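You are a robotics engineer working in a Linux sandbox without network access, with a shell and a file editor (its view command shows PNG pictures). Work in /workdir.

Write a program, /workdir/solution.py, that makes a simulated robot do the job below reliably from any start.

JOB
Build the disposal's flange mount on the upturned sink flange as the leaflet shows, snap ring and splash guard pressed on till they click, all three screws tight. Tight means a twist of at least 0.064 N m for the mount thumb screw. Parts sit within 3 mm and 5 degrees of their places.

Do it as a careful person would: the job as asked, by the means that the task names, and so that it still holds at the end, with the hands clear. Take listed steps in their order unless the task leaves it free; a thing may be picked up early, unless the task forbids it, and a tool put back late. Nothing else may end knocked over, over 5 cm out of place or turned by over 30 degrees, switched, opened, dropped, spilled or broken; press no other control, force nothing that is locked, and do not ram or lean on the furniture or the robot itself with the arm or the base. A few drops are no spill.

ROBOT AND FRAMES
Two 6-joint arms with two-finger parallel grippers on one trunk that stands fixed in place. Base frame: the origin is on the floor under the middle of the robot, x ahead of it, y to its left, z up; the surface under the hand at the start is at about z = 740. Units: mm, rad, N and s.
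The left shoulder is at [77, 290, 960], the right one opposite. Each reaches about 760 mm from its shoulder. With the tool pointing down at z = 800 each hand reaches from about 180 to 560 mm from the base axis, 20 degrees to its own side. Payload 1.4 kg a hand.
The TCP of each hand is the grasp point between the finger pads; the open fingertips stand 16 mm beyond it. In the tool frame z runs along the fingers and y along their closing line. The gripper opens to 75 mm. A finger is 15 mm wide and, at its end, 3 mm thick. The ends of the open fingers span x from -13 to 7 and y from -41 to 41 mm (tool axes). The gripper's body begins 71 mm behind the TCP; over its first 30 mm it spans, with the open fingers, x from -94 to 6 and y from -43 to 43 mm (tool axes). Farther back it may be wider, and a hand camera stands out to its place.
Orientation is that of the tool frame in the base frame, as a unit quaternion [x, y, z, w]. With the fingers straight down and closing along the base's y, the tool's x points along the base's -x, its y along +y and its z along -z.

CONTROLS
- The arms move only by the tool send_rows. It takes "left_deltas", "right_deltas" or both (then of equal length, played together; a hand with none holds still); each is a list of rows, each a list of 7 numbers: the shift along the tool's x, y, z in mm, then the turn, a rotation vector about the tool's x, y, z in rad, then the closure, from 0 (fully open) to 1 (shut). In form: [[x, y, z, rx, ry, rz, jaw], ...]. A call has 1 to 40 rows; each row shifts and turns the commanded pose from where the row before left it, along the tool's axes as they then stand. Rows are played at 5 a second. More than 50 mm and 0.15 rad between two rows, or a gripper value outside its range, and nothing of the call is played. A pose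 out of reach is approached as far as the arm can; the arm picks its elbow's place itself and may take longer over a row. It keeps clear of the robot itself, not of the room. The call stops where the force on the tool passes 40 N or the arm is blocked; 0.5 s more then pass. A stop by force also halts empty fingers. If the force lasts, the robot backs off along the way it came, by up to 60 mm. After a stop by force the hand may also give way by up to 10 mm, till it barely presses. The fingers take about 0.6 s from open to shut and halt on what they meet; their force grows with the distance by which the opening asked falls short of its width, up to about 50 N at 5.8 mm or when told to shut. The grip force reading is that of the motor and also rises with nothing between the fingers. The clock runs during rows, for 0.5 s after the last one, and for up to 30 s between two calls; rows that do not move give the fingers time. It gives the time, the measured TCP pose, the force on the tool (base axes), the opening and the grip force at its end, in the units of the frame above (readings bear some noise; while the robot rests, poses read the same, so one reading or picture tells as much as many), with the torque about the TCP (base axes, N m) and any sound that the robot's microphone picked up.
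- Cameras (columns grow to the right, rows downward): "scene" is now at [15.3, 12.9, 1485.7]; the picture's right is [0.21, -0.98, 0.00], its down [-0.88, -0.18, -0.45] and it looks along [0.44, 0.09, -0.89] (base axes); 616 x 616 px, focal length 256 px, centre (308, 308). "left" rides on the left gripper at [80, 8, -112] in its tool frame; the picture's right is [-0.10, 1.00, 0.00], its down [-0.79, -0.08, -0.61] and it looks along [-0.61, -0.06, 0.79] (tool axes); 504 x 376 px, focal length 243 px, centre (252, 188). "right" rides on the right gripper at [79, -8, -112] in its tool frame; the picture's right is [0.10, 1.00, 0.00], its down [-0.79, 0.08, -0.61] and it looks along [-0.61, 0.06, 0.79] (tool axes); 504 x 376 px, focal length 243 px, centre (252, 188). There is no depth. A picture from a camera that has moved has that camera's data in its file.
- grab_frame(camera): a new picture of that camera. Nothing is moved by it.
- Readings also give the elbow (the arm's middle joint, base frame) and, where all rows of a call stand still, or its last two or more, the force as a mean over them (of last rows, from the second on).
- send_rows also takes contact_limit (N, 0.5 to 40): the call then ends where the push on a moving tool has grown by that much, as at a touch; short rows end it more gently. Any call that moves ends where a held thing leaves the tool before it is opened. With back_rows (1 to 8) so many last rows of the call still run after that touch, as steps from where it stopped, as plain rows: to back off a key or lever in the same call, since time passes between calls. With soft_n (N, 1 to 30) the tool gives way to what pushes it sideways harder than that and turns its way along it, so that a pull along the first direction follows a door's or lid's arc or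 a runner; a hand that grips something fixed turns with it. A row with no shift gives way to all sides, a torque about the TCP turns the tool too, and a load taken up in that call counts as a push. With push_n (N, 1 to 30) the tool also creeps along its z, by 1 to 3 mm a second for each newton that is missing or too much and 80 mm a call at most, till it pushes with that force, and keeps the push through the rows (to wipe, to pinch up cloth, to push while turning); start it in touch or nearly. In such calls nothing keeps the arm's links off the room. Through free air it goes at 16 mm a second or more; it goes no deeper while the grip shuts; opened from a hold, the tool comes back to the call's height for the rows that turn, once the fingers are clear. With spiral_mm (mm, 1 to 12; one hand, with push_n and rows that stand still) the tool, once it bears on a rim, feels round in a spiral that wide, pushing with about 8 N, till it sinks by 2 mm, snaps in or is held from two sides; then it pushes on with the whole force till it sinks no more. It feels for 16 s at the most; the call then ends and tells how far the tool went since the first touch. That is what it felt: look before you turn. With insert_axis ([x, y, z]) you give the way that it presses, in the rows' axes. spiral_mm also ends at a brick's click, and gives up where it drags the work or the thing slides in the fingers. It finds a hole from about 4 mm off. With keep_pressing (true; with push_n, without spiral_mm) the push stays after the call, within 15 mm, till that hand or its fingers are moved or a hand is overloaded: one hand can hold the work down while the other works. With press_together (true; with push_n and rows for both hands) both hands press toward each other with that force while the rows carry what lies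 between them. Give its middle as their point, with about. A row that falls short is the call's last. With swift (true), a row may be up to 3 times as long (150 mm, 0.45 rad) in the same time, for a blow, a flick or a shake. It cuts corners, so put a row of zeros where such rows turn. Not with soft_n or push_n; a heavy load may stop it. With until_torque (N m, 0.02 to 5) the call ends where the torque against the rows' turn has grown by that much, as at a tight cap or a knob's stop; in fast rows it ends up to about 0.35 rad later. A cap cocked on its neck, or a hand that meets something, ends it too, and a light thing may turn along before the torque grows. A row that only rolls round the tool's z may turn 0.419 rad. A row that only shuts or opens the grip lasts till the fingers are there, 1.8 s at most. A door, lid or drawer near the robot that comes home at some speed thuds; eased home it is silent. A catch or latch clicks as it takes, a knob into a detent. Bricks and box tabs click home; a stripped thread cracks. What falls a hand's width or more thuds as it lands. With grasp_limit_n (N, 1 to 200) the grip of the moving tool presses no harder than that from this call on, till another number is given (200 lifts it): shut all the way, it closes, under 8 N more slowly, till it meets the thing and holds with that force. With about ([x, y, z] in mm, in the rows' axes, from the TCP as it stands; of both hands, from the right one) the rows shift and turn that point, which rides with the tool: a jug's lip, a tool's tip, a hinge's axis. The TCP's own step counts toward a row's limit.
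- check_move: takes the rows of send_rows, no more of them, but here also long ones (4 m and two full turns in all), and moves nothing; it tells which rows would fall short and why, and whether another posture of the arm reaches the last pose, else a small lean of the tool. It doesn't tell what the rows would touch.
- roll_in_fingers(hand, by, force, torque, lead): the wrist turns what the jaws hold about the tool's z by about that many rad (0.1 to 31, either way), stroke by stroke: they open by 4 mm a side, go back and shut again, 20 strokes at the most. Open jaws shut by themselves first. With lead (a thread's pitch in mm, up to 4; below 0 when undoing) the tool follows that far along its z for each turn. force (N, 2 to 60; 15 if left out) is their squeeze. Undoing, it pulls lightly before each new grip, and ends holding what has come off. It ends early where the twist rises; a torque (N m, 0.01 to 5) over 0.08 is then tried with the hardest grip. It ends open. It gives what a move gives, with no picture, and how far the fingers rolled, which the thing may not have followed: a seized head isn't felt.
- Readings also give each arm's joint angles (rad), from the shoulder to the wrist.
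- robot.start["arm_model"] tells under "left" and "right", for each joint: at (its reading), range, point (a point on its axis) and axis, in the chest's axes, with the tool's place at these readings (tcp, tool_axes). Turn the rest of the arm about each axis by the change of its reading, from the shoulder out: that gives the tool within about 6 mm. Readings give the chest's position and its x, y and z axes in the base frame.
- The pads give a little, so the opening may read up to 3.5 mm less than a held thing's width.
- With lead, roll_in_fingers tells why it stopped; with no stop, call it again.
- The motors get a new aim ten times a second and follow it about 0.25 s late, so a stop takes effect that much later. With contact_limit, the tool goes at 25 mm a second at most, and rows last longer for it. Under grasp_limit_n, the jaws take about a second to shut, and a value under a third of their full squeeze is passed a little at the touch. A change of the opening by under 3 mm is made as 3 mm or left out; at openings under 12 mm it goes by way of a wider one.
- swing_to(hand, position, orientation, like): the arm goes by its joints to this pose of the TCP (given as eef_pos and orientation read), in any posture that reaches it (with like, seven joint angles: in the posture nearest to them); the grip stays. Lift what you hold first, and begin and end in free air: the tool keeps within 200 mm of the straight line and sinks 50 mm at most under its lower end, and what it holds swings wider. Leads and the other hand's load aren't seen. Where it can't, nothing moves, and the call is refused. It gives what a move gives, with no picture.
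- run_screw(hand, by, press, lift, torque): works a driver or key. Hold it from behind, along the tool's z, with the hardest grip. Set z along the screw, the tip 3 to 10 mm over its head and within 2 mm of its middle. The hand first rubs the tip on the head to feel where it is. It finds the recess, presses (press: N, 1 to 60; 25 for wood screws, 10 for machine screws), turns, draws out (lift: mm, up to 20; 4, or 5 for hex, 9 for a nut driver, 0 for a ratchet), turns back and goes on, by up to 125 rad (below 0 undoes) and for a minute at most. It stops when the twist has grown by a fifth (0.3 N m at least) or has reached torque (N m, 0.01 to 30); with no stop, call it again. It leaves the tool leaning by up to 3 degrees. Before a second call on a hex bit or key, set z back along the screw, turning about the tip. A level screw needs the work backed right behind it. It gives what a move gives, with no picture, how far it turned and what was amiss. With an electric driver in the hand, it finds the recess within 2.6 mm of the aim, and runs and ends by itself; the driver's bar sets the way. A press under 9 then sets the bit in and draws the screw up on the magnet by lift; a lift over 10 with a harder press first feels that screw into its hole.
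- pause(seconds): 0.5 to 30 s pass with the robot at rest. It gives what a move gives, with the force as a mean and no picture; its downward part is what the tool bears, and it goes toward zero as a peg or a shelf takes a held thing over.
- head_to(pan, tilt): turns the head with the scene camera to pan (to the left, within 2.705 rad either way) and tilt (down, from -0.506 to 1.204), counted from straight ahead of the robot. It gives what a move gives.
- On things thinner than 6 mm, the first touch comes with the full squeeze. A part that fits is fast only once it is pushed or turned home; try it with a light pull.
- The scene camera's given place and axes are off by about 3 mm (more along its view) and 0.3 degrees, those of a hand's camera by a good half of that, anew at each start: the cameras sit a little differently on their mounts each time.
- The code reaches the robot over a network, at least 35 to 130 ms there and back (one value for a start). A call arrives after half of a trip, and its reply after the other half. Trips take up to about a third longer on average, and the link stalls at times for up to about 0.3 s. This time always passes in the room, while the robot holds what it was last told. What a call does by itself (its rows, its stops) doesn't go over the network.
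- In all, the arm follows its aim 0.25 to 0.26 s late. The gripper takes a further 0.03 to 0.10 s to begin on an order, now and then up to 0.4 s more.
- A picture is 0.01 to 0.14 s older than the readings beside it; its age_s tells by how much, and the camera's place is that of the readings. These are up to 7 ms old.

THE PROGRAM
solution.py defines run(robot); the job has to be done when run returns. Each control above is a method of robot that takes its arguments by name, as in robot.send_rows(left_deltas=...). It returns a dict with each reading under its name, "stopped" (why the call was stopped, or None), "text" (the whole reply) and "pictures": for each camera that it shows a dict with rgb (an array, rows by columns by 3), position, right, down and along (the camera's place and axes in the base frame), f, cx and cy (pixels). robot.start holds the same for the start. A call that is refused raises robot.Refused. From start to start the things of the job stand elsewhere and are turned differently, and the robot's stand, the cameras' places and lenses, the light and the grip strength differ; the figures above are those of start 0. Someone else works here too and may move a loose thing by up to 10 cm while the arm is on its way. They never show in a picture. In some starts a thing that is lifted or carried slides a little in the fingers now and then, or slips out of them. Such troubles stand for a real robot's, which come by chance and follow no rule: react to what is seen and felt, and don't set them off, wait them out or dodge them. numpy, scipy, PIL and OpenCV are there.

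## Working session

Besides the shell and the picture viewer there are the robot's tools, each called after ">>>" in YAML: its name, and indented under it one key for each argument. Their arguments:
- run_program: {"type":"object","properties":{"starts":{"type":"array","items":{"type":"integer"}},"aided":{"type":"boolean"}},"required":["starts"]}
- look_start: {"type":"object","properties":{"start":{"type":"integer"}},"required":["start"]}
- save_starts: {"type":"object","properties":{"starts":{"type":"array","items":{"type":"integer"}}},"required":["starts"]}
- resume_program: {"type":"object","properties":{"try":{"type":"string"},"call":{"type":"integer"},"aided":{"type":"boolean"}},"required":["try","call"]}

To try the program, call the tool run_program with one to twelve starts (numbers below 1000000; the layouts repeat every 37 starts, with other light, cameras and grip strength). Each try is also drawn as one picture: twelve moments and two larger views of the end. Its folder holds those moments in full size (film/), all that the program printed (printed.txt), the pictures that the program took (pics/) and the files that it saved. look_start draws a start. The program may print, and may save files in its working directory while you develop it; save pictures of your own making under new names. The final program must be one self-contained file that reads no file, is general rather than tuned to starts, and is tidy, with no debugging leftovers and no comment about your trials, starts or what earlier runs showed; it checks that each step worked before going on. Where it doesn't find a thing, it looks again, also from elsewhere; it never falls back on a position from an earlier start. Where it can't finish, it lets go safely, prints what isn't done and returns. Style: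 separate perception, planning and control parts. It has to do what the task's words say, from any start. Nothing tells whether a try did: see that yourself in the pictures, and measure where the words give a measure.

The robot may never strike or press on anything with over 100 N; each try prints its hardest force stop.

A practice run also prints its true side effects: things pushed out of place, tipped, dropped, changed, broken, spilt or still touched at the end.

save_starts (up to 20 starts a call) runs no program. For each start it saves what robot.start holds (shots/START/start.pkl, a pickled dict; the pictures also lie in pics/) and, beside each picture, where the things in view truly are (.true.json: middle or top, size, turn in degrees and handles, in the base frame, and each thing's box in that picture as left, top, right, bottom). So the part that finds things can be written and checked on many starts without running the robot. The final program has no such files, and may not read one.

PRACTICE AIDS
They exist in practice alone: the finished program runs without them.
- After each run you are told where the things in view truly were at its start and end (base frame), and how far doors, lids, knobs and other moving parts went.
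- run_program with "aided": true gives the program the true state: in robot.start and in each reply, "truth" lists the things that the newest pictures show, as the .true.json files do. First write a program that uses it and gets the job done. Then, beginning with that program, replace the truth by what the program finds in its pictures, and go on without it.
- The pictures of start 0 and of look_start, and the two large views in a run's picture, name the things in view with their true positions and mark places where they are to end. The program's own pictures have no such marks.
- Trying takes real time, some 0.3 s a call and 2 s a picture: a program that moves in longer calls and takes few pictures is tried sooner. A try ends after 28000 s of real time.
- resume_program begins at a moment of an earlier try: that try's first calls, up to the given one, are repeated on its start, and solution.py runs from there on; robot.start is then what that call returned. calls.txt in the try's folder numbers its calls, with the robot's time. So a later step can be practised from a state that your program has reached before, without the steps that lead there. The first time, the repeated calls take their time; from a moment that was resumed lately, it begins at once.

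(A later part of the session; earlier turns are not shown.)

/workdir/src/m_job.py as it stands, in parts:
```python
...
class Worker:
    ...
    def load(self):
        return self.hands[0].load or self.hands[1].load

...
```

```bash
cd /workdir; cat src/m_job.py
```

```text
# ======================================================================
# Control: looking round and moving parts
# ======================================================================

class Load:
    """A part in a hand: where it was taken from, and its pose in the tool frame when gripped and now."""

    def __init__(self, hand, part, pinch, origin):
        self.hand, self.part, self.pinch, self.origin = hand, part, pinch, origin
        self.gripped = self.held = inverse(hand.tool) @ origin

    @property
    def frame(self):
        return self.hand.tool @ self.held

    @property
    def outline(self):
        return apply(self.held, self.part.shape.rows[::4, :3])

    @property
    def carrying_height(self):
        return TABLE + 112 + self.hand.tool[2, 3] - self.frame[2, 3]

    def tool_for(self, frame):
        return frame @ inverse(self.held)

    def is_lower(self, by):
        """Takes in that it is lower than it looked, and so farther along the camera's line of sight."""
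        ray = self.frame[:3, 3] - self.hand.calibration.camera(self.hand.tool)[:3, 3]
        self.gripped = self.held = inverse(self.hand.tool) @ shift(*ray * by / -ray[2]) @ self.frame


class Worker:
    """The two hands, of which one works at a time, and what they have seen."""

    SIDES = (0, 20), (70, 20), (-70, 20), (35, 30), (-35, 30), (100, 10), (-100, 10), (0, 0)

    def __init__(self, robot):
        self.hands = Hand(robot, "left"), Hand(robot, "right")
        self.bench, self.working = Bench(PARTS), self.hands[1]

    @property
    def load(self):
        return self.hands[0].load or self.hands[1].load

    def load_shapes(self):
        return [(self.load.part.shape, self.load.frame)] if self.load else []

    def nearest_hands(self, frame):
        return sorted(self.hands, key=lambda hand: hand.arm.distance(frame[:3, 3]))

    def make_room_for(self, hand):
        if hand is not self.working:
            self.working.park()
            self.working = hand
            hand.renew_aim()

    def look_at(self, hand, point, yaw, lean, distance):
        """A view of a point with an empty hand, or None if the arm cannot take the pose."""
        target = hand.arm.within_reach(viewpoint(point, yaw, lean, distance))
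        if target is None:
            return None
        self.make_room_for(hand)
        if hand.closure < 1:
            hand.lift_to(TABLE + 135)
            hand.grip(0)
        try:
            hand.travel(target, TABLE + 135)
        except OutOfReach:
            return None
        return hand.look()

    def find_flange(self, hand):
        """Looks for the board where it was last seen, and then all over the table in front of the robot."""
        places = [shift(x, y, TABLE) for y in (0, 150, -150) for x in (420, 540, 320)]
        if self.bench.board is not None:
            places = [self.bench.board] + [pose(self.bench.board, place[:3, 3]) for place in places]
        for place in places:
            point = place[:3, 3]
            view = self.look_at(hand, point, hand.arm.heading(point) / 2, 10 * DEG, 390)
            if view and self.bench.see_board(view, near=None if place is self.bench.board else place):
                return
        raise Trouble("the sink flange was not found")

    def check_board(self, hand, close=False):
        """A view from where the hand is, in which the board has been found where it was."""
        before, view = self.bench.board, self.see_load() if hand.load else hand.look()
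        seen = (self.bench.track_board if close else self.bench.see_board)(view, self.load_shapes())
        if not seen or norm(self.bench.board[:2, 3] - before[:2, 3]) > 20:
            raise Trouble("the sink flange is no longer where it was")
        return view

    def fit_fingers(self, hand):
        """Learns where the hand's camera sits from its picture of the open fingers."""
        for x in (0, 0, 100, 200):
            view = hand.look()
            view.blocked[:] = False
            fit = fit_shape(view, finger_shape(hand.opening), hand.tool, [2, 2, 2, 0.002, 0.002, 0.002],
                            (6, 4, 2.5, 1.5, 1, 1))
            LOG('   fingers %.2f' % fit.support, offset(inverse(hand.tool) @ fit.frame, np.eye(4)))  # dev
            if fit.support > 0.6:
                hand.calibration.mount = inverse(fit.frame) @ view.camera
                return
            hand.travel(pose(DOWN, (300 + x, hand.sign * 330, 920)))

    def calibrate(self, hand):
        """Learns the arm's errors from views of the board; gives the signs of where its label is."""
        hand.calibration.forget()
        self.find_flange(hand)
        signs = np.zeros(4)
        for yaw, lean in ((0, 30), (55, 0), (-45, 5), (-90, 30), (-115, 5), (-20, 15), (-70, 15)):
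            view = self.look_at(hand, apply(self.bench.board, (0, 0, 20)), hand.sign * yaw * DEG, lean * DEG, 300)
            fit = view and self.bench.see_board(view)
            if fit:
                hand.calibration.learn(hand.joints, hand.way, fit)
                self.bench.board = hand.calibration.board
                signs += label_signs(fit)
                LOG('   cal', yaw, lean, 'misfit %.1f' % hand.calibration.misfit, fmt(self.bench.board), label_signs(fit))  # dev
            if hand.calibration.misfit > 80:
                raise Trouble("the sink flange did not keep still")
            if len(hand.calibration.sightings) == 5:
                return signs
        raise Trouble("the sink flange was seen from too few sides")

    def survey(self, hand, parts, yaw=0.0, y=270):
        """Scans one hand's side of the table for loose parts."""
        for x, lean in ((310, 5), (450, 10), (590, 20)):
            point = np.array([x, hand.sign * y, TABLE])
            view = self.look_at(hand, point, yaw, lean * DEG, 380)
            if view:
                self.bench.scan(view, point, parts)

    def inspect(self, hand, part, frame):
        """Looks at a loose part from side after side till its pose is clear; None if it is not there."""
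        profile, point, misses, confirmed = np.zeros(360), frame[:3, 3], 0, False
        for yaw, lean in self.SIDES:
            view = self.look_at(hand, point, hand.arm.heading(point) + yaw * DEG, lean * DEG, 250)
            if not view:
                continue
            fits = self.bench.find(view, part, point, 25) or self.bench.find(view, part, point, 140, 8)
            if not fits:
                misses += 1
                if misses >= 2 + 2 * confirmed:
                    break
                continue
            centred, point, confirmed = norm(fits[0].frame[:2, 3] - point[:2]) < 25, fits[0].frame[:3, 3], True
            if not centred:
                profile[:] = 0
            found = read_turn(fits[0], profile, self.bench.stack()) if part.shape.folds else fits[0].frame
            if found is not None and centred:
                return found
        return None

    def locate(self, part, count=1):
        """The pose of a loose part; of several alike, the one nearest the robot."""
        for yaw, y in ((0, 270), (0.7, 130), (-0.7, 400), (None, None)):
            while self.bench.sightings[part]:
                likeliest = sorted(self.bench.sightings[part], key=lambda sighting: -sighting[0])[:count]
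                frame = min((place for _, place in likeliest), key=lambda place: place[0, 3])
                found = self.inspect(self.nearest_hands(frame)[0], part, frame)
                self.bench.forget(part, frame)
                if found is not None:
                    self.bench.note(part, found, 2.0)
                    return found
            for hand in self.hands if y else ():
                self.survey(hand, [part], yaw * hand.sign, y)
        raise Trouble(f"the {part.name} was not found")

    def feeder(self, part):
        """The hand on whose side a loose part lies."""
        sightings = self.bench.sightings[part]
        return self.nearest_hands(max(sightings, key=lambda sighting: sighting[0])[1] if sightings else self.locate(part))[0]

    def pick(self, hand, part, frame, pinch, grasp):
        """Pinches a loose part and lifts it."""
        def seen():
            place = self.bench.refit(hand.look(), part, frame)
            if place is None:
                raise Trouble(f"the {part.name} is no longer where it was")
            return place

        self.make_room_for(hand)
        hand.grip(pinch.opening)
        hand.travel(shift(0, 0, 60) @ frame @ grasp, TABLE + 135)
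        frame = seen()
        hand.move(shift(0, 0, 25) @ frame @ grasp)
        frame = seen()
        for _ in range(3):
            hand.settle(frame @ grasp, 1.0, run_up=22, tries=3)
            frame = seen()
            miss = apply(inverse(frame @ grasp) @ hand.tool, TIP) - TIP
            LOG('   before grip miss', miss)  # dev
            if np.all(np.abs(miss) < [1.6, 2.0, 1.6]):
                break
        load = Load(hand, part, pinch, frame)
        hand.grip(0)
        LOG('   gripped', hand.opening)  # dev
        if not pinch.holds(hand.opening):
            raise Trouble(f"the {part.name} is not between the fingers")
        hand.load = load
        hand.rise(25, stride=5)
        hand.rise(25)
        self.see_load()
        self.bench.forget(part, frame)

    def see_load(self):
        """Looks how the load sits in the fingers now; gives the view."""
        load = self.load
        if not load.pinch.holds(load.hand.opening):
            raise Trouble(f"the {load.part.name} slipped out of the fingers")
        view = load.hand.look()
        fit = fit_held(view, load.part.shape, load.hand.tool, load.held, load.gripped, self.bench.stack())
        held = inverse(load.hand.tool) @ fit.frame
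        LOG('      held', load.part.name, 'open', load.hand.opening, 'sup %.2f' % fit.support, 'slid', offset(held, load.gripped) * [1, 1, 1, 57, 57, 57], TRUE(load.part.name, True))  # dev
        SHOW(view, 'held', [(load.part.shape, fit.frame)])  # dev
        if fit.support > 0.45:
            load.held = held
        return view

    def see_load_over(self, lug, yaw):
        """The load's pose relative to its goal, from one view of both."""
        view = self.check_board(self.load.hand, close=True)
        if lug is not None:
            self.bench.see_lugs(view, self.load_shapes())
        place = inverse(self.bench.foot(lug) @ turn(z=yaw)) @ self.load.frame
        LOG('   over', fmt(place), 'f', self.load.hand.force)  # dev
        return place

    def lower(self, lug, yaw):
        """Centres the load over the neck or a lug, starts it on, and lets go of it as low as the fingers can go.

        Each time that it lands on the rim, the aim is put right by where it landed, and later also varied a little.
        """
        load, hand, part = self.load, self.load.hand, self.load.part
        depth, correction = min(9, part.entry - part.lowest), np.zeros(2)

        def at(height, aside=(0, 0)):
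            return load.tool_for(self.bench.foot(lug) @ turn(z=yaw) @ shift(*aside, height))

        for attempt in range(12):
            aside = correction + (attempt > 2) * np.array([math.cos(2.4 * attempt), math.sin(2.4 * attempt)])
            for _ in range(4):
                hand.settle(at(part.entry + 3.5, aside), 0.6, tries=4, point=load.held[:3, 3])
                place = self.see_load_over(lug, yaw)
                if norm(place[:2, 3] - aside) < 1.0 and tilt_of(place) < 2 * DEG:
                    break
            hand.move(at(part.entry - depth, aside), stride=3)
            place = self.see_load_over(lug, yaw)
            sunk = part.entry - place[2, 3]
            if sunk > depth / 2 and (norm(place[:2, 3]) < 6 if lug else norm(place[:2, 3]) < 3 and tilt_of(place) < 3 * DEG):
                break
            correction = np.clip(correction - 0.4 * (place[:2, 3] - aside + correction), -2, 2)
            if lug and abs(sunk) < depth / 2 and hand.force[2] > 3:
                load.is_lower(0.7 * (0.3 - sunk))
            hand.rise(12, stride=4)
        else:
            raise Trouble(f"the {part.name} would not go on")
        LOG('   attempts', attempt + 1)  # dev
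        if part.lowest < part.entry - depth:
            hand.move(at(part.lowest), stride=4)
        self.release()

    def release(self):
        hand = self.load.hand
        hand.load = None
        hand.grip(hand.opening + 13)
        hand.rise(20, stride=6)
        hand.rise(40)

    def put_down(self, frame):
        """Lays the load down in a pose."""
        load, hand = self.load, self.load.hand
        hand.travel(load.tool_for(shift(0, 0, 30) @ frame), load.carrying_height - 40)
        self.see_load()
        hand.settle(load.tool_for(shift(0, 0, 20) @ frame), 1.0, tries=3)
        hand.move(load.tool_for(frame), stride=4)
        self.bench.note(load.part, frame, 2.0)
        self.release()

    def put_back(self):
        """Lays the load down where it was taken from."""
        load = self.load
        load.hand.travel(load.tool_for(shift(0, 0, 50) @ load.origin), load.carrying_height)
        self.put_down(load.origin)

    def recover(self):
        """After trouble: frees any hand that holds no part, and lifts both clear."""
        for hand in self.hands:
            if hand.load and not hand.load.pinch.holds(hand.opening):
                hand.load = None
            if hand.tool[2, 3] < TABLE + 130:
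                if hand.closure == 1 and hand.opening > 0.6 and not hand.load:
                    hand.grip(hand.opening + 13)
                hand.rise(25, stride=6)
                hand.lift_to(TABLE + 140)
```

```bash
cd /workdir; cat src/n_steps.py
```

```text
# ======================================================================
# The job
# ======================================================================

class Job(Worker):
    """The leaflet's steps. Each can be called again after trouble, and goes on from what is done."""

    def __init__(self, robot):
        super().__init__(robot)
        self.label, self.lug = np.zeros(4), None

    def learn_arm(self, hand):
        if hand.closure < 0.1:
            self.fit_fingers(hand)
        self.label += self.calibrate(hand)
        hand.calibration.agree_with(self.hands[0].calibration)
        self.bench.board = hand.calibration.board
        self.survey(hand, PARTS)
        hand.arm.work_over(self.bench.trays)
        LOG('   span', hand.arm.span)  # dev

    def read_label(self):
        """Turns the board's frame so that it lies as in the leaflet."""
        LOG('label', self.label)  # dev
        self.bench.board = self.bench.board @ turn(z=self.label.argmax() * math.pi / 2)
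        LOG('board', fmt(self.bench.board))  # dev

    def bring_board(self):
        """Pulls the board nearer by its neck, if it lies too far away for the arms."""
        bench = self.bench
        pull = plan_drag([hand.arm for hand in self.hands], bench.board, bench.trays)
        LOG('   pull', pull)  # dev
        if not pull.any() or SPLASH_GUARD in bench.mounted:
            return
        tips = 62 if SNAP in bench.mounted else 59
        holds = ((hand, plan_hold(hand.arm, bench.board, pull, tips, bench.stack()[1:]))
                 for hand in self.nearest_hands(bench.board))
        hand, hold = next((option for option in holds if option[1] is not None), (None, None))
        if hand is None:
            return
        self.make_room_for(hand)
        hand.grip(22)
        hand.travel(shift(0, 0, 35) @ bench.board @ hold)
        self.check_board(hand)
        hand.move(bench.board @ hold, stride=8)
        hand.grip(0)
        LOG('   neck', hand.opening)  # dev
        if not 2 < hand.opening < 8:
            raise Trouble("the flange's neck is not between the fingers")
        start, way = hand.tool, pull / norm(pull)
        for step in range(1, 40):
            force = min(2.0 * step, 12.0) * (way + 0.3 * UP)
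            pulled = hand.bear([shift(*way * 5 * max(0, step - 6)) @ start], [force])
            if not pulled or (hand.tool - start)[:3, 3] @ way > norm(pull) - 4:
                break
        LOG('   pulled', (hand.tool - start)[:3, 3])  # dev
        hand.move(hand.tool)
        bench.board = hand.tool @ inverse(start) @ bench.board
        hand.grip(20)
        hand.rise(45, stride=10)
        self.check_board(hand)

    def fetch(self, part, lug):
        """Picks a part up in such a way that it can be put on; for that it may first be turned where it lies."""
        bench = self.bench
        for may_turn in (True, True, False):
            frame = self.locate(part, 1 if lug is None else 3 - len(bench.screws))
            goals = [(bench.foot(lug) @ level(0, 0, part.lowest, yaw), cost) for yaw, cost in part.yaws()]
            for hand in self.nearest_hands(frame):
                transfer = Transfer(hand.arm, part, bench.around(frame), bench.stack())
                cost, pinch, grasp, turned = transfer.plan(frame, goals, may_turn)
                LOG('   plan', hand.side, cost, grasp is not None and fmt(grasp), 'turned', turned is not None and fmt(turned))  # dev
                if grasp is not None:
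                    break
            else:
                bench.forget(part, frame)
                raise Trouble(f"the {part.name} lies where it cannot be taken")
            self.pick(hand, part, frame, pinch, grasp)
            if turned is None:
                return
            self.put_down(turned)

    def choose_yaw(self, lug):
        load, foot = self.load, self.bench.foot(lug)

        def cost(option):
            tool = load.tool_for(foot @ level(0, 0, load.part.lowest, option[0]))
            return option[1] + load.hand.arm.strain(tool, 14 + load.pinch.widths[1], self.bench.stack(), 0.5) \
                + load.hand.arm.strain(shift(0, 0, 40) @ tool)

        best = min(load.part.yaws(), key=cost)
        LOG('   goal', best[0] / DEG, cost(best))  # dev
        if cost(best) == math.inf or load.pinch is load.part.spare:
            self.put_back()
            raise Trouble(f"the {load.part.name} cannot be put on as it is held")
        return best[0]

    def carry(self, lug):
        """Brings the load over the neck or a lug, following the board if it has been moved; gives the load's yaw."""
        load, bench = self.load, self.bench
        for back in (0, 60, 120, 0, 0):
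            yaw, before = self.choose_yaw(lug), bench.foot(lug)
            tool = load.tool_for(before @ level(0, 0, load.part.entry + 30, yaw))
            if back:
                tool = load.hand.arm.within_reach(tool @ shift(-0.1 * back, 0, -1.5 * back))
                if tool is None:
                    continue
            load.hand.travel(tool, load.carrying_height)
            view = self.see_load()
            seen = bench.see_board(view, self.load_shapes()) and (lug is None or bench.see_lugs(view, self.load_shapes()))
            if seen and not back and norm(bench.foot(lug)[:2, 3] - before[:2, 3]) < 15:
                return yaw
        raise Trouble("the sink flange is not in view")

    def put_on(self, part, lug=None):
        """Puts a ring over the neck, the guard into it, or a screw into a lug of the mounting ring."""
        bench = self.bench
        if part not in bench.mounted and lug not in bench.screws:
            if not self.load:
                self.bring_board()
                self.fetch(part, lug)
            hand, yaw = self.load.hand, self.carry(lug)
            self.lower(lug, yaw)
            if lug is None:
                bench.mounted[part] = level(0, 0, part.seat, yaw)
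            else:
                bench.screws[lug] = part.seat
        else:
            hand = self.nearest_hands(bench.board)[0]
            self.find_flange(hand)
        view = self.check_board(hand)
        if MOUNTING in bench.mounted:
            bench.see_lugs(view)
        fit = bench.see_mounted(view, part, lug)
        place = inverse(bench.board) @ fit.frame
        if fit.support < 0.4 or abs(place[2, 3] - part.seat) > 4 or tilt_of(place) > 5 * DEG:
            raise Trouble(f"the {part.name} does not sit in its place")

    def press(self, hand, spot, approach, height, most):
        """Presses down with the fingertips, harder and harder, till something snaps; tells whether it did."""
        bench = self.bench

        def at(z, inward=0.0):
            return bench.board @ shift(0, 0, z) @ spot @ shift(inward, 0, 0)

        hand.travel(at(height + 40, -approach))
        self.check_board(hand)
        for _ in range(3):
            hand.settle(at(height + 19 if approach else height + 6, -approach), 0.7)
            self.check_board(hand, close=True)
            if norm((hand.tool - at(0, -approach))[:2, 3]) < 1.2:
                break
        if approach:
            hand.move(at(height + 7, -approach), at(height + 7, approach), stride=3)
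        hand.move(at(height, approach), stride=3)
        self.check_board(hand, True)  # dev
        LOG('   tips', apply(inverse(bench.board) @ hand.tool, (6.6, 0, 16)))  # dev
        for force in range(6, most + 1, 2):
            bearing = hand.bear([at(height, approach)], [-force * UP])
            LOG('      press', force, hand.force, 'lead %.0f' % norm((hand.aim - hand.reading)[:3, 3]))  # dev
            snapped = "heard:" in hand.report
            if snapped or not bearing:
                break
        if bearing:
            hand.bear([at(height, approach)] * 3, [-share * force * UP for share in (0.6, 0.3, 0)])
        hand.move(at(height + 7, -approach), at(height + 40, -approach), stride=8)
        view = self.check_board(hand)  # dev
        bench.see_mounted(view, SNAP if approach else SPLASH_GUARD)  # dev
        return snapped

    def press_snap_ring(self):
        bench = self.bench
        for hand in self.nearest_hands(bench.board):
            for spot in plan_presses(hand.arm, bench.board, yaw_of(bench.mounted[SNAP]))[:3]:
                self.make_room_for(hand)
                hand.grip(75)
                if self.press(hand, spot, 1.8, 59, 36):
                    bench.mounted[SNAP] = laid(bench.mounted[SNAP], 56)
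                    return
        raise Trouble("the snap ring did not click")

    def press_guard(self):
        bench = self.bench
        for hand in self.nearest_hands(bench.board):
            for yaw in (0, 0.8, -0.8):
                yaw += hand.arm.heading(bench.board[:3, 3]) - yaw_of(bench.board)
                spots = [tips_at((0, 0, 0), yaw, lean * DEG) for lean in (0, 10, 20)]
                spot = min(spots, key=lambda spot: hand.arm.strain(bench.board @ shift(0, 0, 110) @ spot, 69))
                self.make_room_for(hand)
                hand.grip(69)
                if self.press(hand, spot, 0, 89, 36):
                    bench.mounted[SPLASH_GUARD] = laid(bench.mounted[SPLASH_GUARD], 66)
                    return
        raise Trouble("the splash guard did not click")

    def head_of(self, lug):
        """The point on a screw's axis at which the fingertips stand when they grip its head."""
        return apply(self.bench.place_of(THUMB_SCREW, lug), (0, 0, BY_HEAD.tips))

    def see_screw(self, hand, lug, close=True):
        """Notes where a screw stands and how deep it is in its lug."""
        bench, view = self.bench, self.check_board(hand, close)
        bench.see_lugs(view)
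        fit = bench.see_mounted(view, THUMB_SCREW, lug, play=1.5)
        if fit.support > 0.5:
            bench.screws[lug] = np.clip((inverse(bench.board) @ fit.frame)[2, 3], SEATED_SCREW, THUMB_SCREW.seat)

    def stroke(self, hand, lug, angles, ring_yaw):
        """Grips a screw's head and turns it clockwise through these angles, or till it stalls; gives how far.

        The mounting ring turns freely, so the stroke also draws it toward the yaw that it should keep.
        """
        bench, pinch = self.bench, BY_HEAD
        axis = apply(inverse(hand.tool), self.head_of(lug)) * [1, 0, 1]
        hand.grip(0, force=22)
        if not pinch.holds(hand.opening):
            raise Trouble("a thumb screw's head is not between the fingers")
        start, head = hand.tool, apply(hand.tool, axis)
        misturn = np.clip(wrap(bench.ring_yaw - ring_yaw), -6 * DEG, 6 * DEG)
        drift = apply(twist(UP, bench.board[:3, 3], -misturn), head) - head
        drift[2] = -min(angles[-1] / (2 * math.pi), bench.screws[lug] - SEATED_SCREW)
        path = [shift(*drift * angle / angles[-1]) @ twist(UP, head, -angle) @ start for angle in angles]
        opening = hand.opening  # dev
        hand.follow([hand.joints_for(tool) for tool in path], until_torque=0.1)
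        stalled, turned = "torque grew" in hand.report, wrap(yaw_of(start @ inverse(hand.tool)) - 2) + 2
        LOG('   stroke h %.1f' % bench.screws[lug], 'axis', axis, 'open', opening, hand.opening, 'turned %.0f' % (turned / DEG), stalled, 'drift', drift, 'end', apply(hand.tool, axis) - head, 'f', hand.force)  # dev
        before, after = (math.atan2(*apply(inverse(bench.board), point)[1::-1])
                         for point in (self.head_of(lug), apply(hand.tool, axis)))
        bench.ring_yaw += wrap(after - before)
        bench.screws[lug] = max(SEATED_SCREW, bench.screws[lug] - turned / (2 * math.pi))
        hand.grip(pinch.opening)
        return turned, stalled

    def tighten(self, lug):
        """Turns a screw stroke by stroke till it stalls twice running."""
        bench = self.bench
        hand = self.nearest_hands(bench.foot(lug))[0]
        self.offer_lug(hand, [lug])
        lean, yaws = plan_stroke(hand.arm, self.head_of(lug), bench.stack(lug))
        LOG('   strokes', hand.side, lean, len(yaws))  # dev
        if len(yaws) < 6:
            raise Trouble("a thumb screw cannot be reached")

        def at(yaw):
            return over_head(self.head_of(lug), yaw, lean)

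        self.make_room_for(hand)
        hand.grip(BY_HEAD.opening)
        hand.travel(shift(0, 0, 30) @ at(yaws[0]), TABLE + 135)
        self.see_screw(hand, lug, close=False)
        hand.settle(at(yaws[0]), 0.8, run_up=18, tries=3)
        fix, stalls, ring_yaw = np.zeros(3), 0, bench.ring_yaw
        for _ in range(round(700 / len(yaws))):
            self.see_screw(hand, lug)
            miss = apply(inverse(at(yaws[0])) @ hand.tool, TIP) - TIP
            LOG('   before stroke miss', miss, 'fix', fix)  # dev
            if np.any(np.abs(miss) > [2.2, 3.5, 2.2]):
                hand.settle(at(yaws[0]), 1.0, run_up=18, tries=3)
            turned, stalled = self.stroke(hand, lug, yaws[0] - np.array(yaws[1:]), ring_yaw)
            stalls = stalls + 1 if stalled and (not stalls or turned < 0.9) else 0
            if stalls == 2:
                hand.rise(30, stride=10)
                self.see_screw(hand, lug)
                if bench.screws[lug] > SEATED_SCREW + 2.5:
                    raise Trouble("a thumb screw is stuck before its seat")
                bench.screws[lug] = SEATED_SCREW
                return
            back = [yaw for yaw in yaws[::2] if yaws[0] - yaw < turned - 0.05][::-1] or yaws[:1]
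            hand.follow([hand.joints_for(shift(*fix) @ at(yaw)) for yaw in back], swift=True)
            fix -= 0.7 * (hand.tool - at(yaws[0]))[:3, 3] * (len(back) > 5)
        raise Trouble("a thumb screw does not get tight")

    def push_ring(self, hand, grasp, goal):
        """Sets the open jaws round a screw's head and leads it on till the mounting ring has this yaw."""
        bench = self.bench

        def at(yaw):
            return bench.board @ turn(z=yaw) @ grasp

        self.make_room_for(hand)
        hand.grip(CAGE)
        hand.travel(shift(0, 0, 30) @ at(bench.ring_yaw), TABLE + 135)
        bench.see_lugs(self.check_board(hand))
        hand.settle(at(bench.ring_yaw), 1.0, run_up=18, tries=3)
        way, play = np.sign(wrap(goal - bench.ring_yaw)), (CAGE / 2 - 9.7) / LUG_RING
        lead = play + 3 * DEG
        for _ in range(6):
            here = yaw_of(inverse(bench.board) @ hand.tool @ inverse(grasp))
            angle = wrap(goal + way * lead - here)
            hand.move(*(at(here + angle * share) for share in np.linspace(0, 1, 2 + int(abs(angle) / 0.1))[1:]), stride=4)
            fingers = apply(inverse(bench.board) @ hand.tool, TIP)[:2] @ [1, 1j] / (apply(grasp, TIP)[:2] @ [1, 1j])
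            bench.ring_yaw = np.angle(fingers) - way * play
            bench.see_lugs(self.check_board(hand, close=True))
            short = way * wrap(goal - bench.ring_yaw)
            LOG('   pushed: short %.1f lead %.1f fingers %.1f' % (short / DEG, lead / DEG, np.angle(fingers) / DEG), hand.force)  # dev
            if short < 1.2 * DEG:
                break
            lead += min(0.8 * short, 8 * DEG)
        hand.move(at(bench.ring_yaw), stride=4)
        hand.rise(30, stride=10)
        bench.see_lugs(self.check_board(hand))

    def turn_ring(self, angle, tolerance):
        """Turns the mounting ring, which stays free on the neck, by its screws."""
        bench, goal = self.bench, self.bench.ring_yaw + angle
        for _ in range(7):
            angle = wrap(goal - bench.ring_yaw)
            LOG('   ring to go %.1f' % (angle / DEG))  # dev
            if abs(angle) < tolerance:
                return
            plan = plan_push([hand.arm for hand in self.hands], bench.board @ turn(z=bench.ring_yaw), bench.screws, angle)
            if plan is None:
                break
            arm, grasp, angle = plan
            hand = next(hand for hand in self.hands if hand.arm is arm)
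            self.push_ring(hand, grasp, bench.ring_yaw + angle)
        raise Trouble("the mounting ring does not turn")

    def offer_lug(self, hand, lugs):
        """Chooses one of these lugs, and turns it toward the hand if it is too far away."""
        bench = self.bench
        lug, angle = plan_lug(hand.arm, bench.board @ turn(z=bench.ring_yaw), lugs, bool(bench.screws))
        LOG('   lug', lug / DEG, 'turn', angle / DEG)  # dev
        self.turn_ring(angle, 9 * DEG)
        return lug

    def mount_screw(self, rank):
        bench = self.bench
        if len(bench.screws) == rank and not self.load:
            self.bring_board()
            self.lug = self.offer_lug(self.feeder(THUMB_SCREW), [lug for lug in LUG_ANGLES if lug not in bench.screws])
        self.put_on(THUMB_SCREW, self.lug)

    def align_lugs(self):
        """Turns the mounting ring to how the leaflet shows it."""
        self.turn_ring(-wrap(self.bench.ring_yaw, 120 * DEG), 2.2 * DEG)

    def steps(self):
        steps = [("look round with the left hand", lambda: self.learn_arm(self.hands[0])),
                 ("look round with the right hand", lambda: self.learn_arm(self.hands[1])),
                 ("find the front of the board", self.read_label)]
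        steps += [(f"put on the {part.name}", lambda part=part: self.put_on(part)) for part in PARTS[:4]]
        steps += [("press the snap ring home", self.press_snap_ring)]
        for rank in range(3):
            steps += [(f"put in screw {rank + 1}", lambda rank=rank: self.mount_screw(rank)),
                      (f"tighten screw {rank + 1}", lambda: self.tighten(self.lug))]
        return steps + [("set the mounting ring straight", self.align_lugs),
                        ("put on the splash guard", lambda: self.put_on(SPLASH_GUARD)),
                        ("press the splash guard home", self.press_guard)]

    def attempt(self, step, tries=4):
        for tries_left in range(tries - 1, -1, -1):
            try:
                return step()
            except Trouble as trouble:
                LOG('TROUBLE', trouble, traceback.extract_tb(trouble.__traceback__)[-2].name)  # dev
                if not tries_left:
                    raise
                self.recover()
                if not self.load and self.bench.board is not None:
                    self.find_flange(self.nearest_hands(self.bench.board)[0])

    def finish(self):
        """Lets go of any load and takes both hands away."""
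        for action in (self.recover, lambda: self.load and self.put_back(), *(hand.park for hand in self.hands)):
            try:
                action()
            except Trouble as trouble:
                print("While clearing away:", trouble)


def run(robot):
    robot = Spy(robot)  # dev
    if RESUME: job = RESTORE(robot, RESUME)  # dev
    else:  # dev
        job = Job(robot)  # dev
    # final: job = Job(robot)
    steps = job.steps()
    for index, (name, step) in enumerate(steps):
        if index < getattr(job, 'index', 0) or index >= STOP: continue  # dev
        job.index = index; CHECKPOINT(job, name)  # dev
        try:
            job.attempt(step)
        except Trouble as trouble:
            print(f"Stopped: {trouble}. Not done:", "; ".join(name for name, _ in steps[index:]))
            break
    job.finish()
    LOG('END t=%.0f' % robot.clock)  # dev
```

```bash
cd /workdir; cat dev/devtools.py dev/lib.py dev/vm.py dev/s7.py dev/ed.py dev/t14.py
```

```text
import pickle, sys, os, io, time, traceback
np.set_printoptions(precision=2, suppress=True, linewidth=250)
_out = open('out.txt', 'w')
SPY = [None]
def LOG(*a): print('%4d' % (SPY[0].n if SPY[0] else 0), *a, file=_out); _out.flush()
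ORIGIN = {'upturned sink flange': (0, 0, -37), 'mounting ring': (0, -6.5, -8), 'backup ring': (0, 0, -6),
          'fiber gasket': (-8, 0, -8), 'snap ring': (-1, 0, -7.5), 'splash guard': (0, 0, -10.5), 'mount thumb screw': (0, 0, -25.5)}
def true_frame(t): return level(*t['centre'], t['yaw'] * DEG) @ shift(*ORIGIN[t['name']])
def fmt(T): return '[%.1f %.1f %.1f | yaw %.1f tilt %.1f,%.1f]' % (*T[:3, 3], yaw_of(T if T[2, 2] > 0 else T @ DOWN) / DEG, *(T[:2, 2] * np.sign(T[2, 2]) / DEG))
def TRUE(name, rel=False):
    ts = SPY[0].truth or []; b = [t for t in ts if t['name'] == 'upturned sink flange']; o = []
    for t in ts:
        if t['name'].endswith(name):
            T = true_frame(t)
            if rel and b:
                T = inverse(true_frame(b[0])) @ T
                if norm(T[:2, 3]) > 120: continue
            o.append('(%.0f %.0f %.0f y%.0f t%d)' % (*T[:3, 3], yaw_of(T) / DEG, t['tilt']))
    return 'TRUE ' + ' '.join(o) if o else ''
class Spy:
    def __init__(s, robot): s.r = robot; s.start = robot.start; s.Refused = robot.Refused; s.n = 0; s.truth = None; s.clock = 0; SPY[0] = s
    def __getattr__(s, k):
        if k.startswith('__'): raise AttributeError(k)
        def call(**kw):
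            s.n += 1
            try: d = getattr(s.r, k)(**kw)
            except s.Refused as e: LOG('   REFUSED', k, e); raise
            if k == 'grab_frame': s.truth = d.get('truth'); s.pic = list(d['pictures'].values())[0]
            else:
                s.clock = d.get('clock', s.clock); s.last = d
                extra = [l for l in d['text'].split('\n') if not l.startswith(('clock', 'left_', 'right_', 'chest', 'head pan', 'left joints allow', 'right joints allow', 'stops so far', 'hardest press of base'))]
                if extra: LOG('   [t=%.0f %s %s]' % (s.clock, k, {a: b for a, b in kw.items() if a in ('until_torque', 'push_n', 'contact_limit')}), extra)
            return d
        return call
def KEEP(hand, view):
    s = SPY[0]; view.n = s.n
    pickle.dump(dict(png=cv2.imencode('.png', s.pic['rgb'])[1], pic={k: v for k, v in s.pic.items() if k != 'rgb'}, camera=view.camera, side=hand.side, opening=hand.opening, tool=hand.tool, joints=hand.joints, way=hand.way, truth=s.truth), open('p%04d.pkl' % s.n, 'wb'))
def SHOW(view, tag, items):
    names = {id(v): k for k, v in globals().items() if isinstance(v, Shape)}
    with open('shown.pkl', 'ab') as f: pickle.dump((view.n, tag, [(names[id(s)], T) for s, T in items]), f)
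def _named(): return {k: v for k, v in globals().items() if isinstance(v, (Shape, Part))} | {k + str(i): p for k, v in globals().items() if isinstance(v, Part) for i, p in enumerate([*v.pinches, v.spare]) if p}
def CHECKPOINT(job, name):
    ids = {id(v): k for k, v in _named().items()}; ids[id(SPY[0])] = 'robot'
    class P(pickle.Pickler):
        def persistent_id(self, o):
            if id(o) in ids: return ids[id(o)]
            if isinstance(o, type) and o.__name__ in globals() and globals()[o.__name__] is o and o.__module__ == __name__: return 'class ' + o.__name__
    with open('ck%04d.pkl' % SPY[0].n, 'wb') as f: P(f).dump((SPY[0].n, job))
    LOG('CHECKPOINT', name, 't=%.0f' % SPY[0].clock)
def RESTORE(robot, path):
    class U(pickle.Unpickler):
        def persistent_load(self, k): return robot if k == 'robot' else (_named() | globals())[k.split()[-1]]
    robot.n, job = U(open(path, 'rb')).load(); return job
import pickle, glob, sys, time, os
from PIL import Image
def LOG(*a): pass
for _f in sorted(glob.glob('/workdir/src/[a-y]_*.py')): exec(compile(open(_f).read(), _f, 'exec'))
np.set_printoptions(precision=2, suppress=True, linewidth=170)
def load(f):
    d = pickle.load(open(f, 'rb')); d['pic'] = list(d['pictures'].values())[0]; return d
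def rundir(run): return run if run.startswith("/") else "/workdir/runs/" + run if os.path.isdir("/workdir/runs/" + run) else glob.glob("/workdir/runs/%s*" % run)[0]
def kept(run, n):
    d = pickle.load(open('%s/p%04d.pkl' % (rundir(run), n), 'rb')); d['pic']['rgb'] = d['rgb'] = cv2.imdecode(d['png'], 1)
    d['view'] = View(d['pic'], d['camera'], d['side'], d['opening']); return d
def shown(run):
    o = []
    with open(rundir(run) + '/shown.pkl', 'rb') as f:
        while True:
            try: n, tag, items = pickle.load(f)
            except EOFError: return o
            o.append((n, tag, [(globals()[s], T) for s, T in items if s in globals()]))
def truth(d, name): return [t for t in d['truth'] or [] if t['name'].endswith(name)]
def overlay(view, rgb, items, sc=3, crop=True, size=None, dot=14):
    im = cv2.resize(rgb, None, fx=sc, fy=sc, interpolation=cv2.INTER_CUBIC); allp = [np.zeros((0, 2))]
    for k, (shape, frame, *o) in enumerate(items):
        rows, px, out = view.expect(shape, frame, *(o or [[(s, T) for j, (s, T, *_) in enumerate(items) if j != k]]))
        if shape is not BOARD or len(items) == 1: allp.append(px)
        for (u, v), r in zip(px, rows): cv2.circle(im, (int((u * sc - .5) * 16), int((v * sc - .5) * 16)), dot, (255, 0, 255) if not r[13] else (0, 255, 255), -1, cv2.LINE_AA, 4)
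    px = np.vstack(allp)
    if crop and len(px):
        a = np.maximum((px.min(0) - 20) * sc, 0).astype(int); b = ((px.max(0) + 20) * sc).astype(int); im = im[a[1]:b[1], a[0]:b[0]]
    if size: k = size / max(im.shape[:2]); im = cv2.resize(im, None, fx=k, fy=k, interpolation=cv2.INTER_AREA if k < 1 else cv2.INTER_CUBIC)
    return im
def sheet(ims, cols, out='/workdir/m.png', rot=True, labels=None):
    H = max(m.shape[0] for m in ims); W = max(m.shape[1] for m in ims)
    o = np.zeros((H * ((len(ims) + cols - 1) // cols), W * cols, 3), np.uint8)
    for i, m in enumerate(ims):
        m = np.ascontiguousarray(m[::-1, ::-1] if rot else m)
        if labels: cv2.putText(m, str(labels[i]), (3, 14), 0, 0.5, (255, 255, 0), 1, cv2.LINE_AA)
        o[(i // cols) * H:(i // cols) * H + m.shape[0], (i % cols) * W:(i % cols) * W + m.shape[1]] = m
    Image.fromarray(o).save(out)
ORIGIN = {'upturned sink flange': (0, 0, -37), 'mounting ring': (0, -6.5, -8), 'backup ring': (0, 0, -6),'fiber gasket': (-8, 0, -8), 'snap ring': (-1, 0, -7.5), 'splash guard': (0, 0, -10.5), 'mount thumb screw': (0, 0, -25.5)}
def true_frame(t): return level(*t['centre'], t['yaw'] * DEG) @ shift(*ORIGIN[t['name']])
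def fmt(T): return '[%.1f %.1f %.1f | yaw %.1f tilt %.1f,%.1f]' % (*T[:3, 3], yaw_of(T if T[2, 2] > 0 else T @ DOWN) / DEG, *(T[:2, 2] * np.sign(T[2, 2]) / DEG))
def rawview(pic, side, opening):
    return View(pic, pose(Rotation.from_matrix(np.c_[pic['right'], pic['down'], pic['along']]).as_matrix(), pic['position']), side, opening)
def restore(path):
    named = {k: v for k, v in globals().items() if isinstance(v, (Shape, Part))} | {k + str(i): p for k, v in globals().items() if isinstance(v, Part) for i, p in enumerate([*v.pinches, v.spare]) if p}
    class U(pickle.Unpickler):
        def persistent_load(self, k): return None if k == 'robot' else (named | globals())[k.split()[-1]]
    return U(open(path, 'rb')).load()[1]
"""vm.py cols mode(f=full, c=crop, r=raw full, z=raw crop) RUN sel... [RUN sel...]; sel = n | a:b | tag"""
exec(open('/workdir/dev/lib.py').read())
cols, mode = int(sys.argv[1]), sys.argv[2]; ims, labels = [], []
for a in sys.argv[3:]:
    if '_start' in a:
        run = a; S = shown(run); ns = sorted(int(f[-8:-4]) for f in glob.glob(rundir(run) + '/p[0-9]*.pkl')); continue
    if ':' in a: lo, hi = map(int, a.split(':')); sel = [n for n in ns if lo <= n <= hi]
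    elif a.isdigit(): sel = [max(n for n in ns if n <= int(a))]
    else: sel = sorted({n for n, tag, _ in S if a in tag})
    for n in sel:
        d = kept(run, n); mine = [(t, i) for m, t, i in S if m == n]; items = {}
        for t, i in mine:
            for k, (s, T) in enumerate(i): items[(id(s), *(np.round(T[:2, 3] / 30) if s in (SCREW, SCREW_IN_SLEEVE) else ()))] = (s, T)
        W = min(1000, 2000 // cols)
        im = overlay(d['view'], d['rgb'], list(items.values()), 3 if mode in 'cz' else 2, mode in 'cz', W, dot=0 if mode in 'rz' else 14) if mode != 'r' else cv2.resize(d['rgb'], None, fx=W / 504, fy=W / 504, interpolation=cv2.INTER_CUBIC)
        if mode == 'z':
            import itertools as _i
            px = np.vstack([np.zeros((0, 2))] + [d['view'].expect(s, T)[1] for s, T in items.values() if s is not BOARD or len(items) == 1]); im = d['rgb']
            if len(px): a_ = np.maximum(px.min(0) - 20, 0).astype(int); b_ = (px.max(0) + 20).astype(int); im = im[a_[1]:b_[1], a_[0]:b_[0]]
            k = W / max(im.shape[:2]); im = cv2.resize(im, None, fx=k, fy=k, interpolation=cv2.INTER_CUBIC)
        if mode in 'fr': im = im[:int(im.shape[0] * .8)]
        ims.append(im); labels.append('%s %d %s' % (run.split('_')[-1], n, mine[-1][0] if mine else ''))
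sheet(ims, cols, labels=labels)
"""summary of a batch"""
import re,sys,glob
for f in sorted(glob.glob('runs/%s_start*/out.txt'%sys.argv[1])):
    print(f); name=''; att=[]
    for l in open(f):
        if 'CHECKPOINT' in l: name=l.split('CHECKPOINT')[1].split(' t=')[0].strip()
        if 'TROUBLE' in l or 'REFUSED' in l or ('heard' in l and 'snap' not in l) or ('stopped' in l and 'torque grew' not in l) or 'out of reach' in l: print('    ',name,':',l.strip()[:220])
        m=re.search(r'goal (\S+) (\S+)',l)
        if m and float(m[2])>9: print('    ',name,':',l.strip())
        m=re.search(r'attempts (\d+)',l)
        if m: att.append(m[1])
    print('     attempts',' '.join(att))
def sub(f,a,b,n=1):
    f='/workdir/src/'+f if not f.startswith(('/','src','dev')) else f
    s=open(f).read(); assert s.count(a)>=1,(f,a); assert n==0 or s.count(a)==n,(f,a,s.count(a)); open(f,'w').write(s.replace(a,b))
def between(f,a,b,new):
    f='/workdir/src/'+f; s=open(f).read(); i=s.index(a); j=s.index(b,i) if b else len(s); open(f,'w').write(s[:i]+new+s[j:])
"""held fits against the truth"""
exec(open('/workdir/dev/lib.py').read())
import re
cases=[]
for run in sorted(sum((glob.glob('runs/%s_start*'%r) for r in ('044','046')),[])):
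    run=run.split('/')[1]; S=shown(run); held={n:i[0] for n,t,i in S if t=='held'}; boards={n:i[0][1] for n,t,i in S if t in('board','track')}
    k=0
    for l in open('runs/%s/out.txt'%run):
        if 'gripped' in l: k+=1; op=float(l.split()[-1])
        m=re.search(r'(\d+) +held (.*) open (\S+) sup (\S+) slid \[(.*?)\]',l)
        if not m: continue
        n=int(m[1]); shape,frame=held[n]
        if n not in boards or shape is SCREW: continue
        d=kept(run,n); t=truth(d,m[2]); f=truth(d,'flange')
        if not t or not f: continue
        v=np.array(m[5].split(),float); h=inverse(d['tool'])@frame; g=pose(rotation(-v[3:]/57)@h[:3,:3],h[:3,3]-v[:3])
        true=inverse(true_frame(f[0]))@true_frame(t[0])
        cases.append(dict(run=run,k=k,n=n,name=m[2],edge=op>10,held=h,gripped=g,board=boards[n],true=true,tilt=t[0]['tilt']))
pickle.dump(cases,open('dev/held.pkl','wb')); print(len(cases))
```

```bash
cd /workdir; grep -v "settle" runs/047_start29/out.txt | awk '$1>=150 && $1<=330' | cut -c1-260
```

```text
 151       refit backup ring sup 0.93 first 0.93 share 0.76 [460.9 340.3 744.5 | yaw 0.0 tilt -0.1,0.1] TRUE (464 344 744 y-94 t0)
 151    before grip miss [ 0.66 -0.86 -0.23]
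 152    gripped 3.4
 156       held backup ring open 3.0 sup 0.92 slid [-2.55 -1.12 -0.96  0.36 -0.14 -2.16] 
 156    goal 90.0 0.014511256584108345
 161       held backup ring open 3.0 sup 0.85 slid [-2.64 -1.03 -0.93  0.2  -0.05 -2.25] TRUE (-1 -0 104 y175 t0)
 161       board sup 0.92 merit 0.78 [312.3 71.4 740.3 | yaw -99.4 tilt -0.4,-0.0] TRUE (317 77 740 y81 t0)
 167       held backup ring open 3.0 sup 0.86 slid [-2.66 -1.15 -0.65  0.21 -0.05 -2.26] TRUE (-1 -0 78 y175 t0)
 167       track sup 0.95 share 0.47 key 0.99 [311.9 71.8 740.3 | yaw -99.5 tilt -0.3,-0.1] TRUE (317 77 740 y81 t0)
 167    over [-0.2 -0.5 77.5 | yaw -0.1 tilt 0.1,0.0] f [ 0.1  0.4 -0.1]
 170       held backup ring open 3.0 sup 0.89 slid [-2.63 -0.88 -0.88  0.13  0.08 -2.26] TRUE (-1 -0 65 y175 t1)
 170       track sup 0.97 share 0.50 key 0.99 [312.0 71.9 740.3 | yaw -99.5 tilt -0.3,-0.1] TRUE (317 77 740 y81 t0)
 170    over [-0.2 -0.5 65.0 | yaw -0.1 tilt -0.1,-0.2] f [ 1.3 -0.6 -0.5]
 170    attempts 1
 176       board sup 0.94 merit 0.90 [311.5 71.5 740.4 | yaw -99.5 tilt -0.3,-0.1] TRUE (317 77 740 y81 t0)
 176       mounted backup ring sup 0.74 share 0.54 [0.1 -0.5 37.2 | yaw 90.0 tilt -0.2,0.2] TRUE (0 0 37 y175 t0)
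 176 CHECKPOINT put on the mounting ring t=243
 176    pull [0. 0. 0.]
 182       found mounting ring sup 0.89 merit 0.87 [456.2 -175.4 745.3 | yaw -0.0 tilt -0.1,-0.1] TRUE (463 -166 744 y-91 t0)
 182       profile 29 peak 0.97 rival 0.00
 182    plan right 0.3277937242135305 [-45.1 11.7 23.2 | yaw 75.0 tilt -2.6,-9.6] turned False
 187       refit mounting ring sup 0.76 first 0.76 share 0.98 [456.2 -175.4 746.7 | yaw 28.8 tilt 0.8,-0.3] TRUE (463 -166 744 y-91 t0)
 190       refit mounting ring sup 0.74 first 0.74 share 0.87 [455.9 -175.1 745.9 | yaw 29.0 tilt 0.7,-0.0] TRUE (463 -166 744 y-91 t0)
 198       refit mounting ring sup 0.77 first 0.77 share 0.81 [456.4 -175.4 744.7 | yaw 28.7 tilt 0.0,0.1] TRUE (463 -166 744 y-91 t0)
 198    before grip miss [ 0.53  0.32 -0.92]
 199    gripped 6.1
 203       held mounting ring open 6.1 sup 0.78 slid [-2.37  1.36  1.48 -1.21 -0.4  -2.64] 
 203    goal 119.99999999999999 0.06155486979058178
 208       held mounting ring open 6.1 sup 0.81 slid [-2.03  2.32  6.24 -4.9  -0.8  -3.14] TRUE (1 5 98 y-179 t4)
 208       board sup 0.97 merit 0.76 [312.7 71.9 740.5 | yaw -99.7 tilt -0.2,-0.1] TRUE (317 77 740 y81 t0)
 214       held mounting ring open 6.1 sup 0.82 slid [-2.08  2.34  6.38 -5.   -0.77 -3.21] TRUE (1 -0 77 y-180 t0)
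 214       track sup 0.97 share 0.46 key 0.99 [312.8 71.4 740.6 | yaw -99.7 tilt -0.2,-0.1] TRUE (317 77 740 y81 t0)
 214    over [0.2 0.9 77.5 | yaw 0.1 tilt 0.1,0.1] f [ 0.2  0.8 -1.5]
 217       held mounting ring open 6.1 sup 0.78 slid [-2.08  2.29  6.4  -5.17 -0.86 -3.34] TRUE (1 -0 69 y-180 t0)
 217       track sup 0.97 share 0.46 key 0.98 [312.8 71.4 740.6 | yaw -99.7 tilt -0.1,-0.1] TRUE (317 77 740 y81 t0)
 217    over [-0.1 0.4 68.8 | yaw 0.3 tilt 0.2,0.1] f [ 0.1 -0.3 -2.3]
 217    attempts 1
 222       board sup 0.97 merit 0.95 [312.5 71.4 740.4 | yaw -99.7 tilt -0.0,-0.1] TRUE (317 77 740 y81 t0)
 222       lugs sup 0.79 key 0.72 rival 0.23 n 1 [0.3 0.5 40.1 | yaw 122.3 tilt 0.0,-0.0] TRUE (0 -2 40 y-178 t0)
 222       mounted mounting ring sup 0.80 share 0.42 [0.1 0.5 40.5 | yaw 122.2 tilt 0.8,-0.3] TRUE (0 -2 40 y-178 t0)
 222 CHECKPOINT put on the snap ring t=298
 222    pull [0. 0. 0.]
 226       found snap ring sup 0.76 merit 0.70 [228.9 -189.4 750.1 | yaw 0.0 tilt 3.4,-2.0] TRUE (232 -184 752 y-97 t1)
 226       profile 57 peak 0.01 rival 0.01
 229       found snap ring sup 0.65 merit 0.65 [224.0 -187.7 747.6 | yaw 0.0 tilt 1.8,-0.3] TRUE (232 -184 752 y-97 t1)
 229       profile 180 peak 0.26 rival 0.01
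 229    plan right 3.7493022178404263 [45.6 0.0 22.0 | yaw 180.0 tilt 0.0,-0.0] turned False
 230       bow 40
 234       refit snap ring sup 0.30 first 0.21 share 0.66 [229.2 -191.8 749.2 | yaw -179.9 tilt 0.0,-3.9] TRUE (232 -184 752 y-97 t1)
 234 TROUBLE the snap ring is no longer where it was pick
 243       board sup 0.90 merit 0.90 [313.6 70.8 740.0 | yaw -99.4 tilt 0.2,-0.1] TRUE (317 77 740 y81 t0)
 243    pull [0. 0. 0.]
 249       found snap ring sup 0.96 merit 0.86 [224.6 -190.9 753.9 | yaw -0.0 tilt -0.7,0.2] TRUE (232 -184 752 y-97 t1)
 249       profile 51 peak 0.02 rival 0.01
 252       found snap ring sup 0.63 merit 0.63 [223.9 -187.7 747.7 | yaw -0.0 tilt 1.7,-0.4] TRUE (232 -184 752 y-97 t1)
 252       profile 180 peak 0.21 rival 0.02
 252       bow 40
 255       bow 80
 258       found snap ring sup 0.86 merit 0.86 [224.5 -192.1 754.4 | yaw 0.0 tilt -1.1,-0.3] TRUE (232 -184 752 y-97 t1)
 258       profile 180 peak 0.21 rival 0.18
 258       bow 100
 259    [t=364 send_rows {}] ['the right forearm leant on something, up to 19 N', 'stopped in row 20 (right hand): the arm was blocked (forearm on something outside); the commanded pose is now the measured one']
 260 TROUBLE the right hand was stopped swing
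 261    [t=366 send_rows {}] ['the right forearm leant on something, up to 19 N']
 262    [t=369 send_rows {}] ['the right forearm leant on something, up to 21 N']
 266       board sup 0.89 merit 0.89 [313.4 71.2 739.9 | yaw -99.4 tilt 0.3,-0.2] TRUE (317 77 740 y81 t0)
 266    pull [0. 0. 0.]
 271       found snap ring sup 0.75 merit 0.69 [229.1 -190.4 750.0 | yaw -0.0 tilt 3.3,-2.1] TRUE (232 -184 752 y-97 t1)
 271       profile 58 peak 0.01 rival 0.00
 274       found snap ring sup 0.64 merit 0.64 [224.0 -187.8 747.7 | yaw 0.0 tilt 1.8,-0.2] TRUE (232 -184 752 y-97 t1)
 274       profile 180 peak 0.25 rival 0.01
 274    plan right 3.7727150858843563 [45.6 0.0 22.0 | yaw 180.0 tilt 0.0,-0.0] turned False
 275       bow 40
 279       refit snap ring sup 0.28 first 0.20 share 0.65 [229.9 -192.0 748.5 | yaw -179.9 tilt -0.4,-4.2] TRUE (232 -184 752 y-97 t1)
 279 TROUBLE the snap ring is no longer where it was pick
 287       board sup 0.90 merit 0.90 [313.3 71.1 740.0 | yaw -99.5 tilt 0.2,-0.1] TRUE (317 77 740 y81 t0)
 287    pull [0. 0. 0.]
 293       found snap ring sup 0.95 merit 0.86 [224.8 -190.9 753.8 | yaw 0.0 tilt -0.6,0.2] TRUE (232 -184 752 y-97 t1)
 293       profile 124 peak 0.02 rival 0.02
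 296       found snap ring sup 0.63 merit 0.63 [223.9 -187.8 747.9 | yaw 0.0 tilt 1.8,-0.1] TRUE (232 -184 752 y-97 t1)
 296       profile 180 peak 0.21 rival 0.02
 296       bow 40
 299       bow 80
 302       found snap ring sup 0.87 merit 0.87 [224.4 -191.7 754.7 | yaw 0.0 tilt -1.1,-0.5] TRUE (232 -184 752 y-97 t1)
 302       profile 180 peak 0.21 rival 0.19
 302       bow 100
 303    [t=441 send_rows {}] ['the right forearm leant on something, up to 17 N', 'stopped in row 20 (right hand): the arm was blocked (forearm on something outside); the commanded pose is now the measured one']
 304 TROUBLE the right hand was stopped swing
 305    [t=443 send_rows {}] ['the right forearm leant on something, up to 19 N']
 306    [t=445 send_rows {}] ['the right forearm leant on something, up to 20 N']
 306 END t=445
```

View /workdir/start0/pics/000_scene.png

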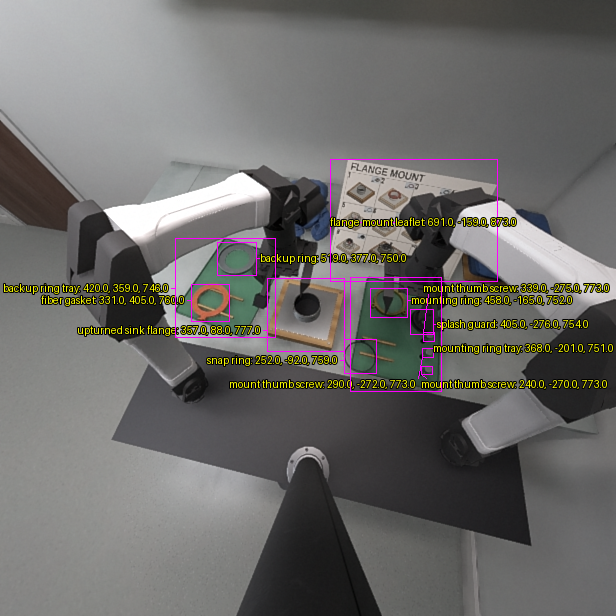

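```bash
cd /workdir; python3 dev/vm.py 4 z 047_start29 226 229 234 249 252 258 279 302; ls runs/047_start29 | grep -v "^p0" | head -30; ls runs/047_start29/film; python3 -c "
import json,glob
for f in glob.glob('shots/29/pics/*scene*.true.json'): 
    for t in json.load(open(f)) if isinstance(json.load(open(f)),list) else json.load(open(f)).values(): print(t)
" | cut -c1-300
```

```text
calls.txt
ck0000.pkl
ck0032.pkl
ck0065.pkl
ck0130.pkl
ck0176.pkl
ck0222.pkl
film
film.png
out.txt
pics
printed.txt
shown.pkl
solution.py
00_0s.png
01_25s.png
02_47s.png
03_75s.png
04_101s.png
05_126s.png
06_151s.png
07_188s.png
08_239s.png
09_297s.png
10_369s.png
11_445s.png
0.0
[{'name': 'upturned sink flange', 'centre': [317.0, 77.0, 777.0], 'size': [200.0, 200.0, 74.0], 'yaw': 81.0, 'tilt': 0, 'foot_top_z': [740.0, 814.0], 'box': [108, 344, 146, 363]}, {'name': 'fiber gasket', 'centre': [294.0, 376.0, 760.0], 'size': [136.0, 120.0, 16.0], 'yaw': 123.0, 'tilt': 0, 'foot_t
```

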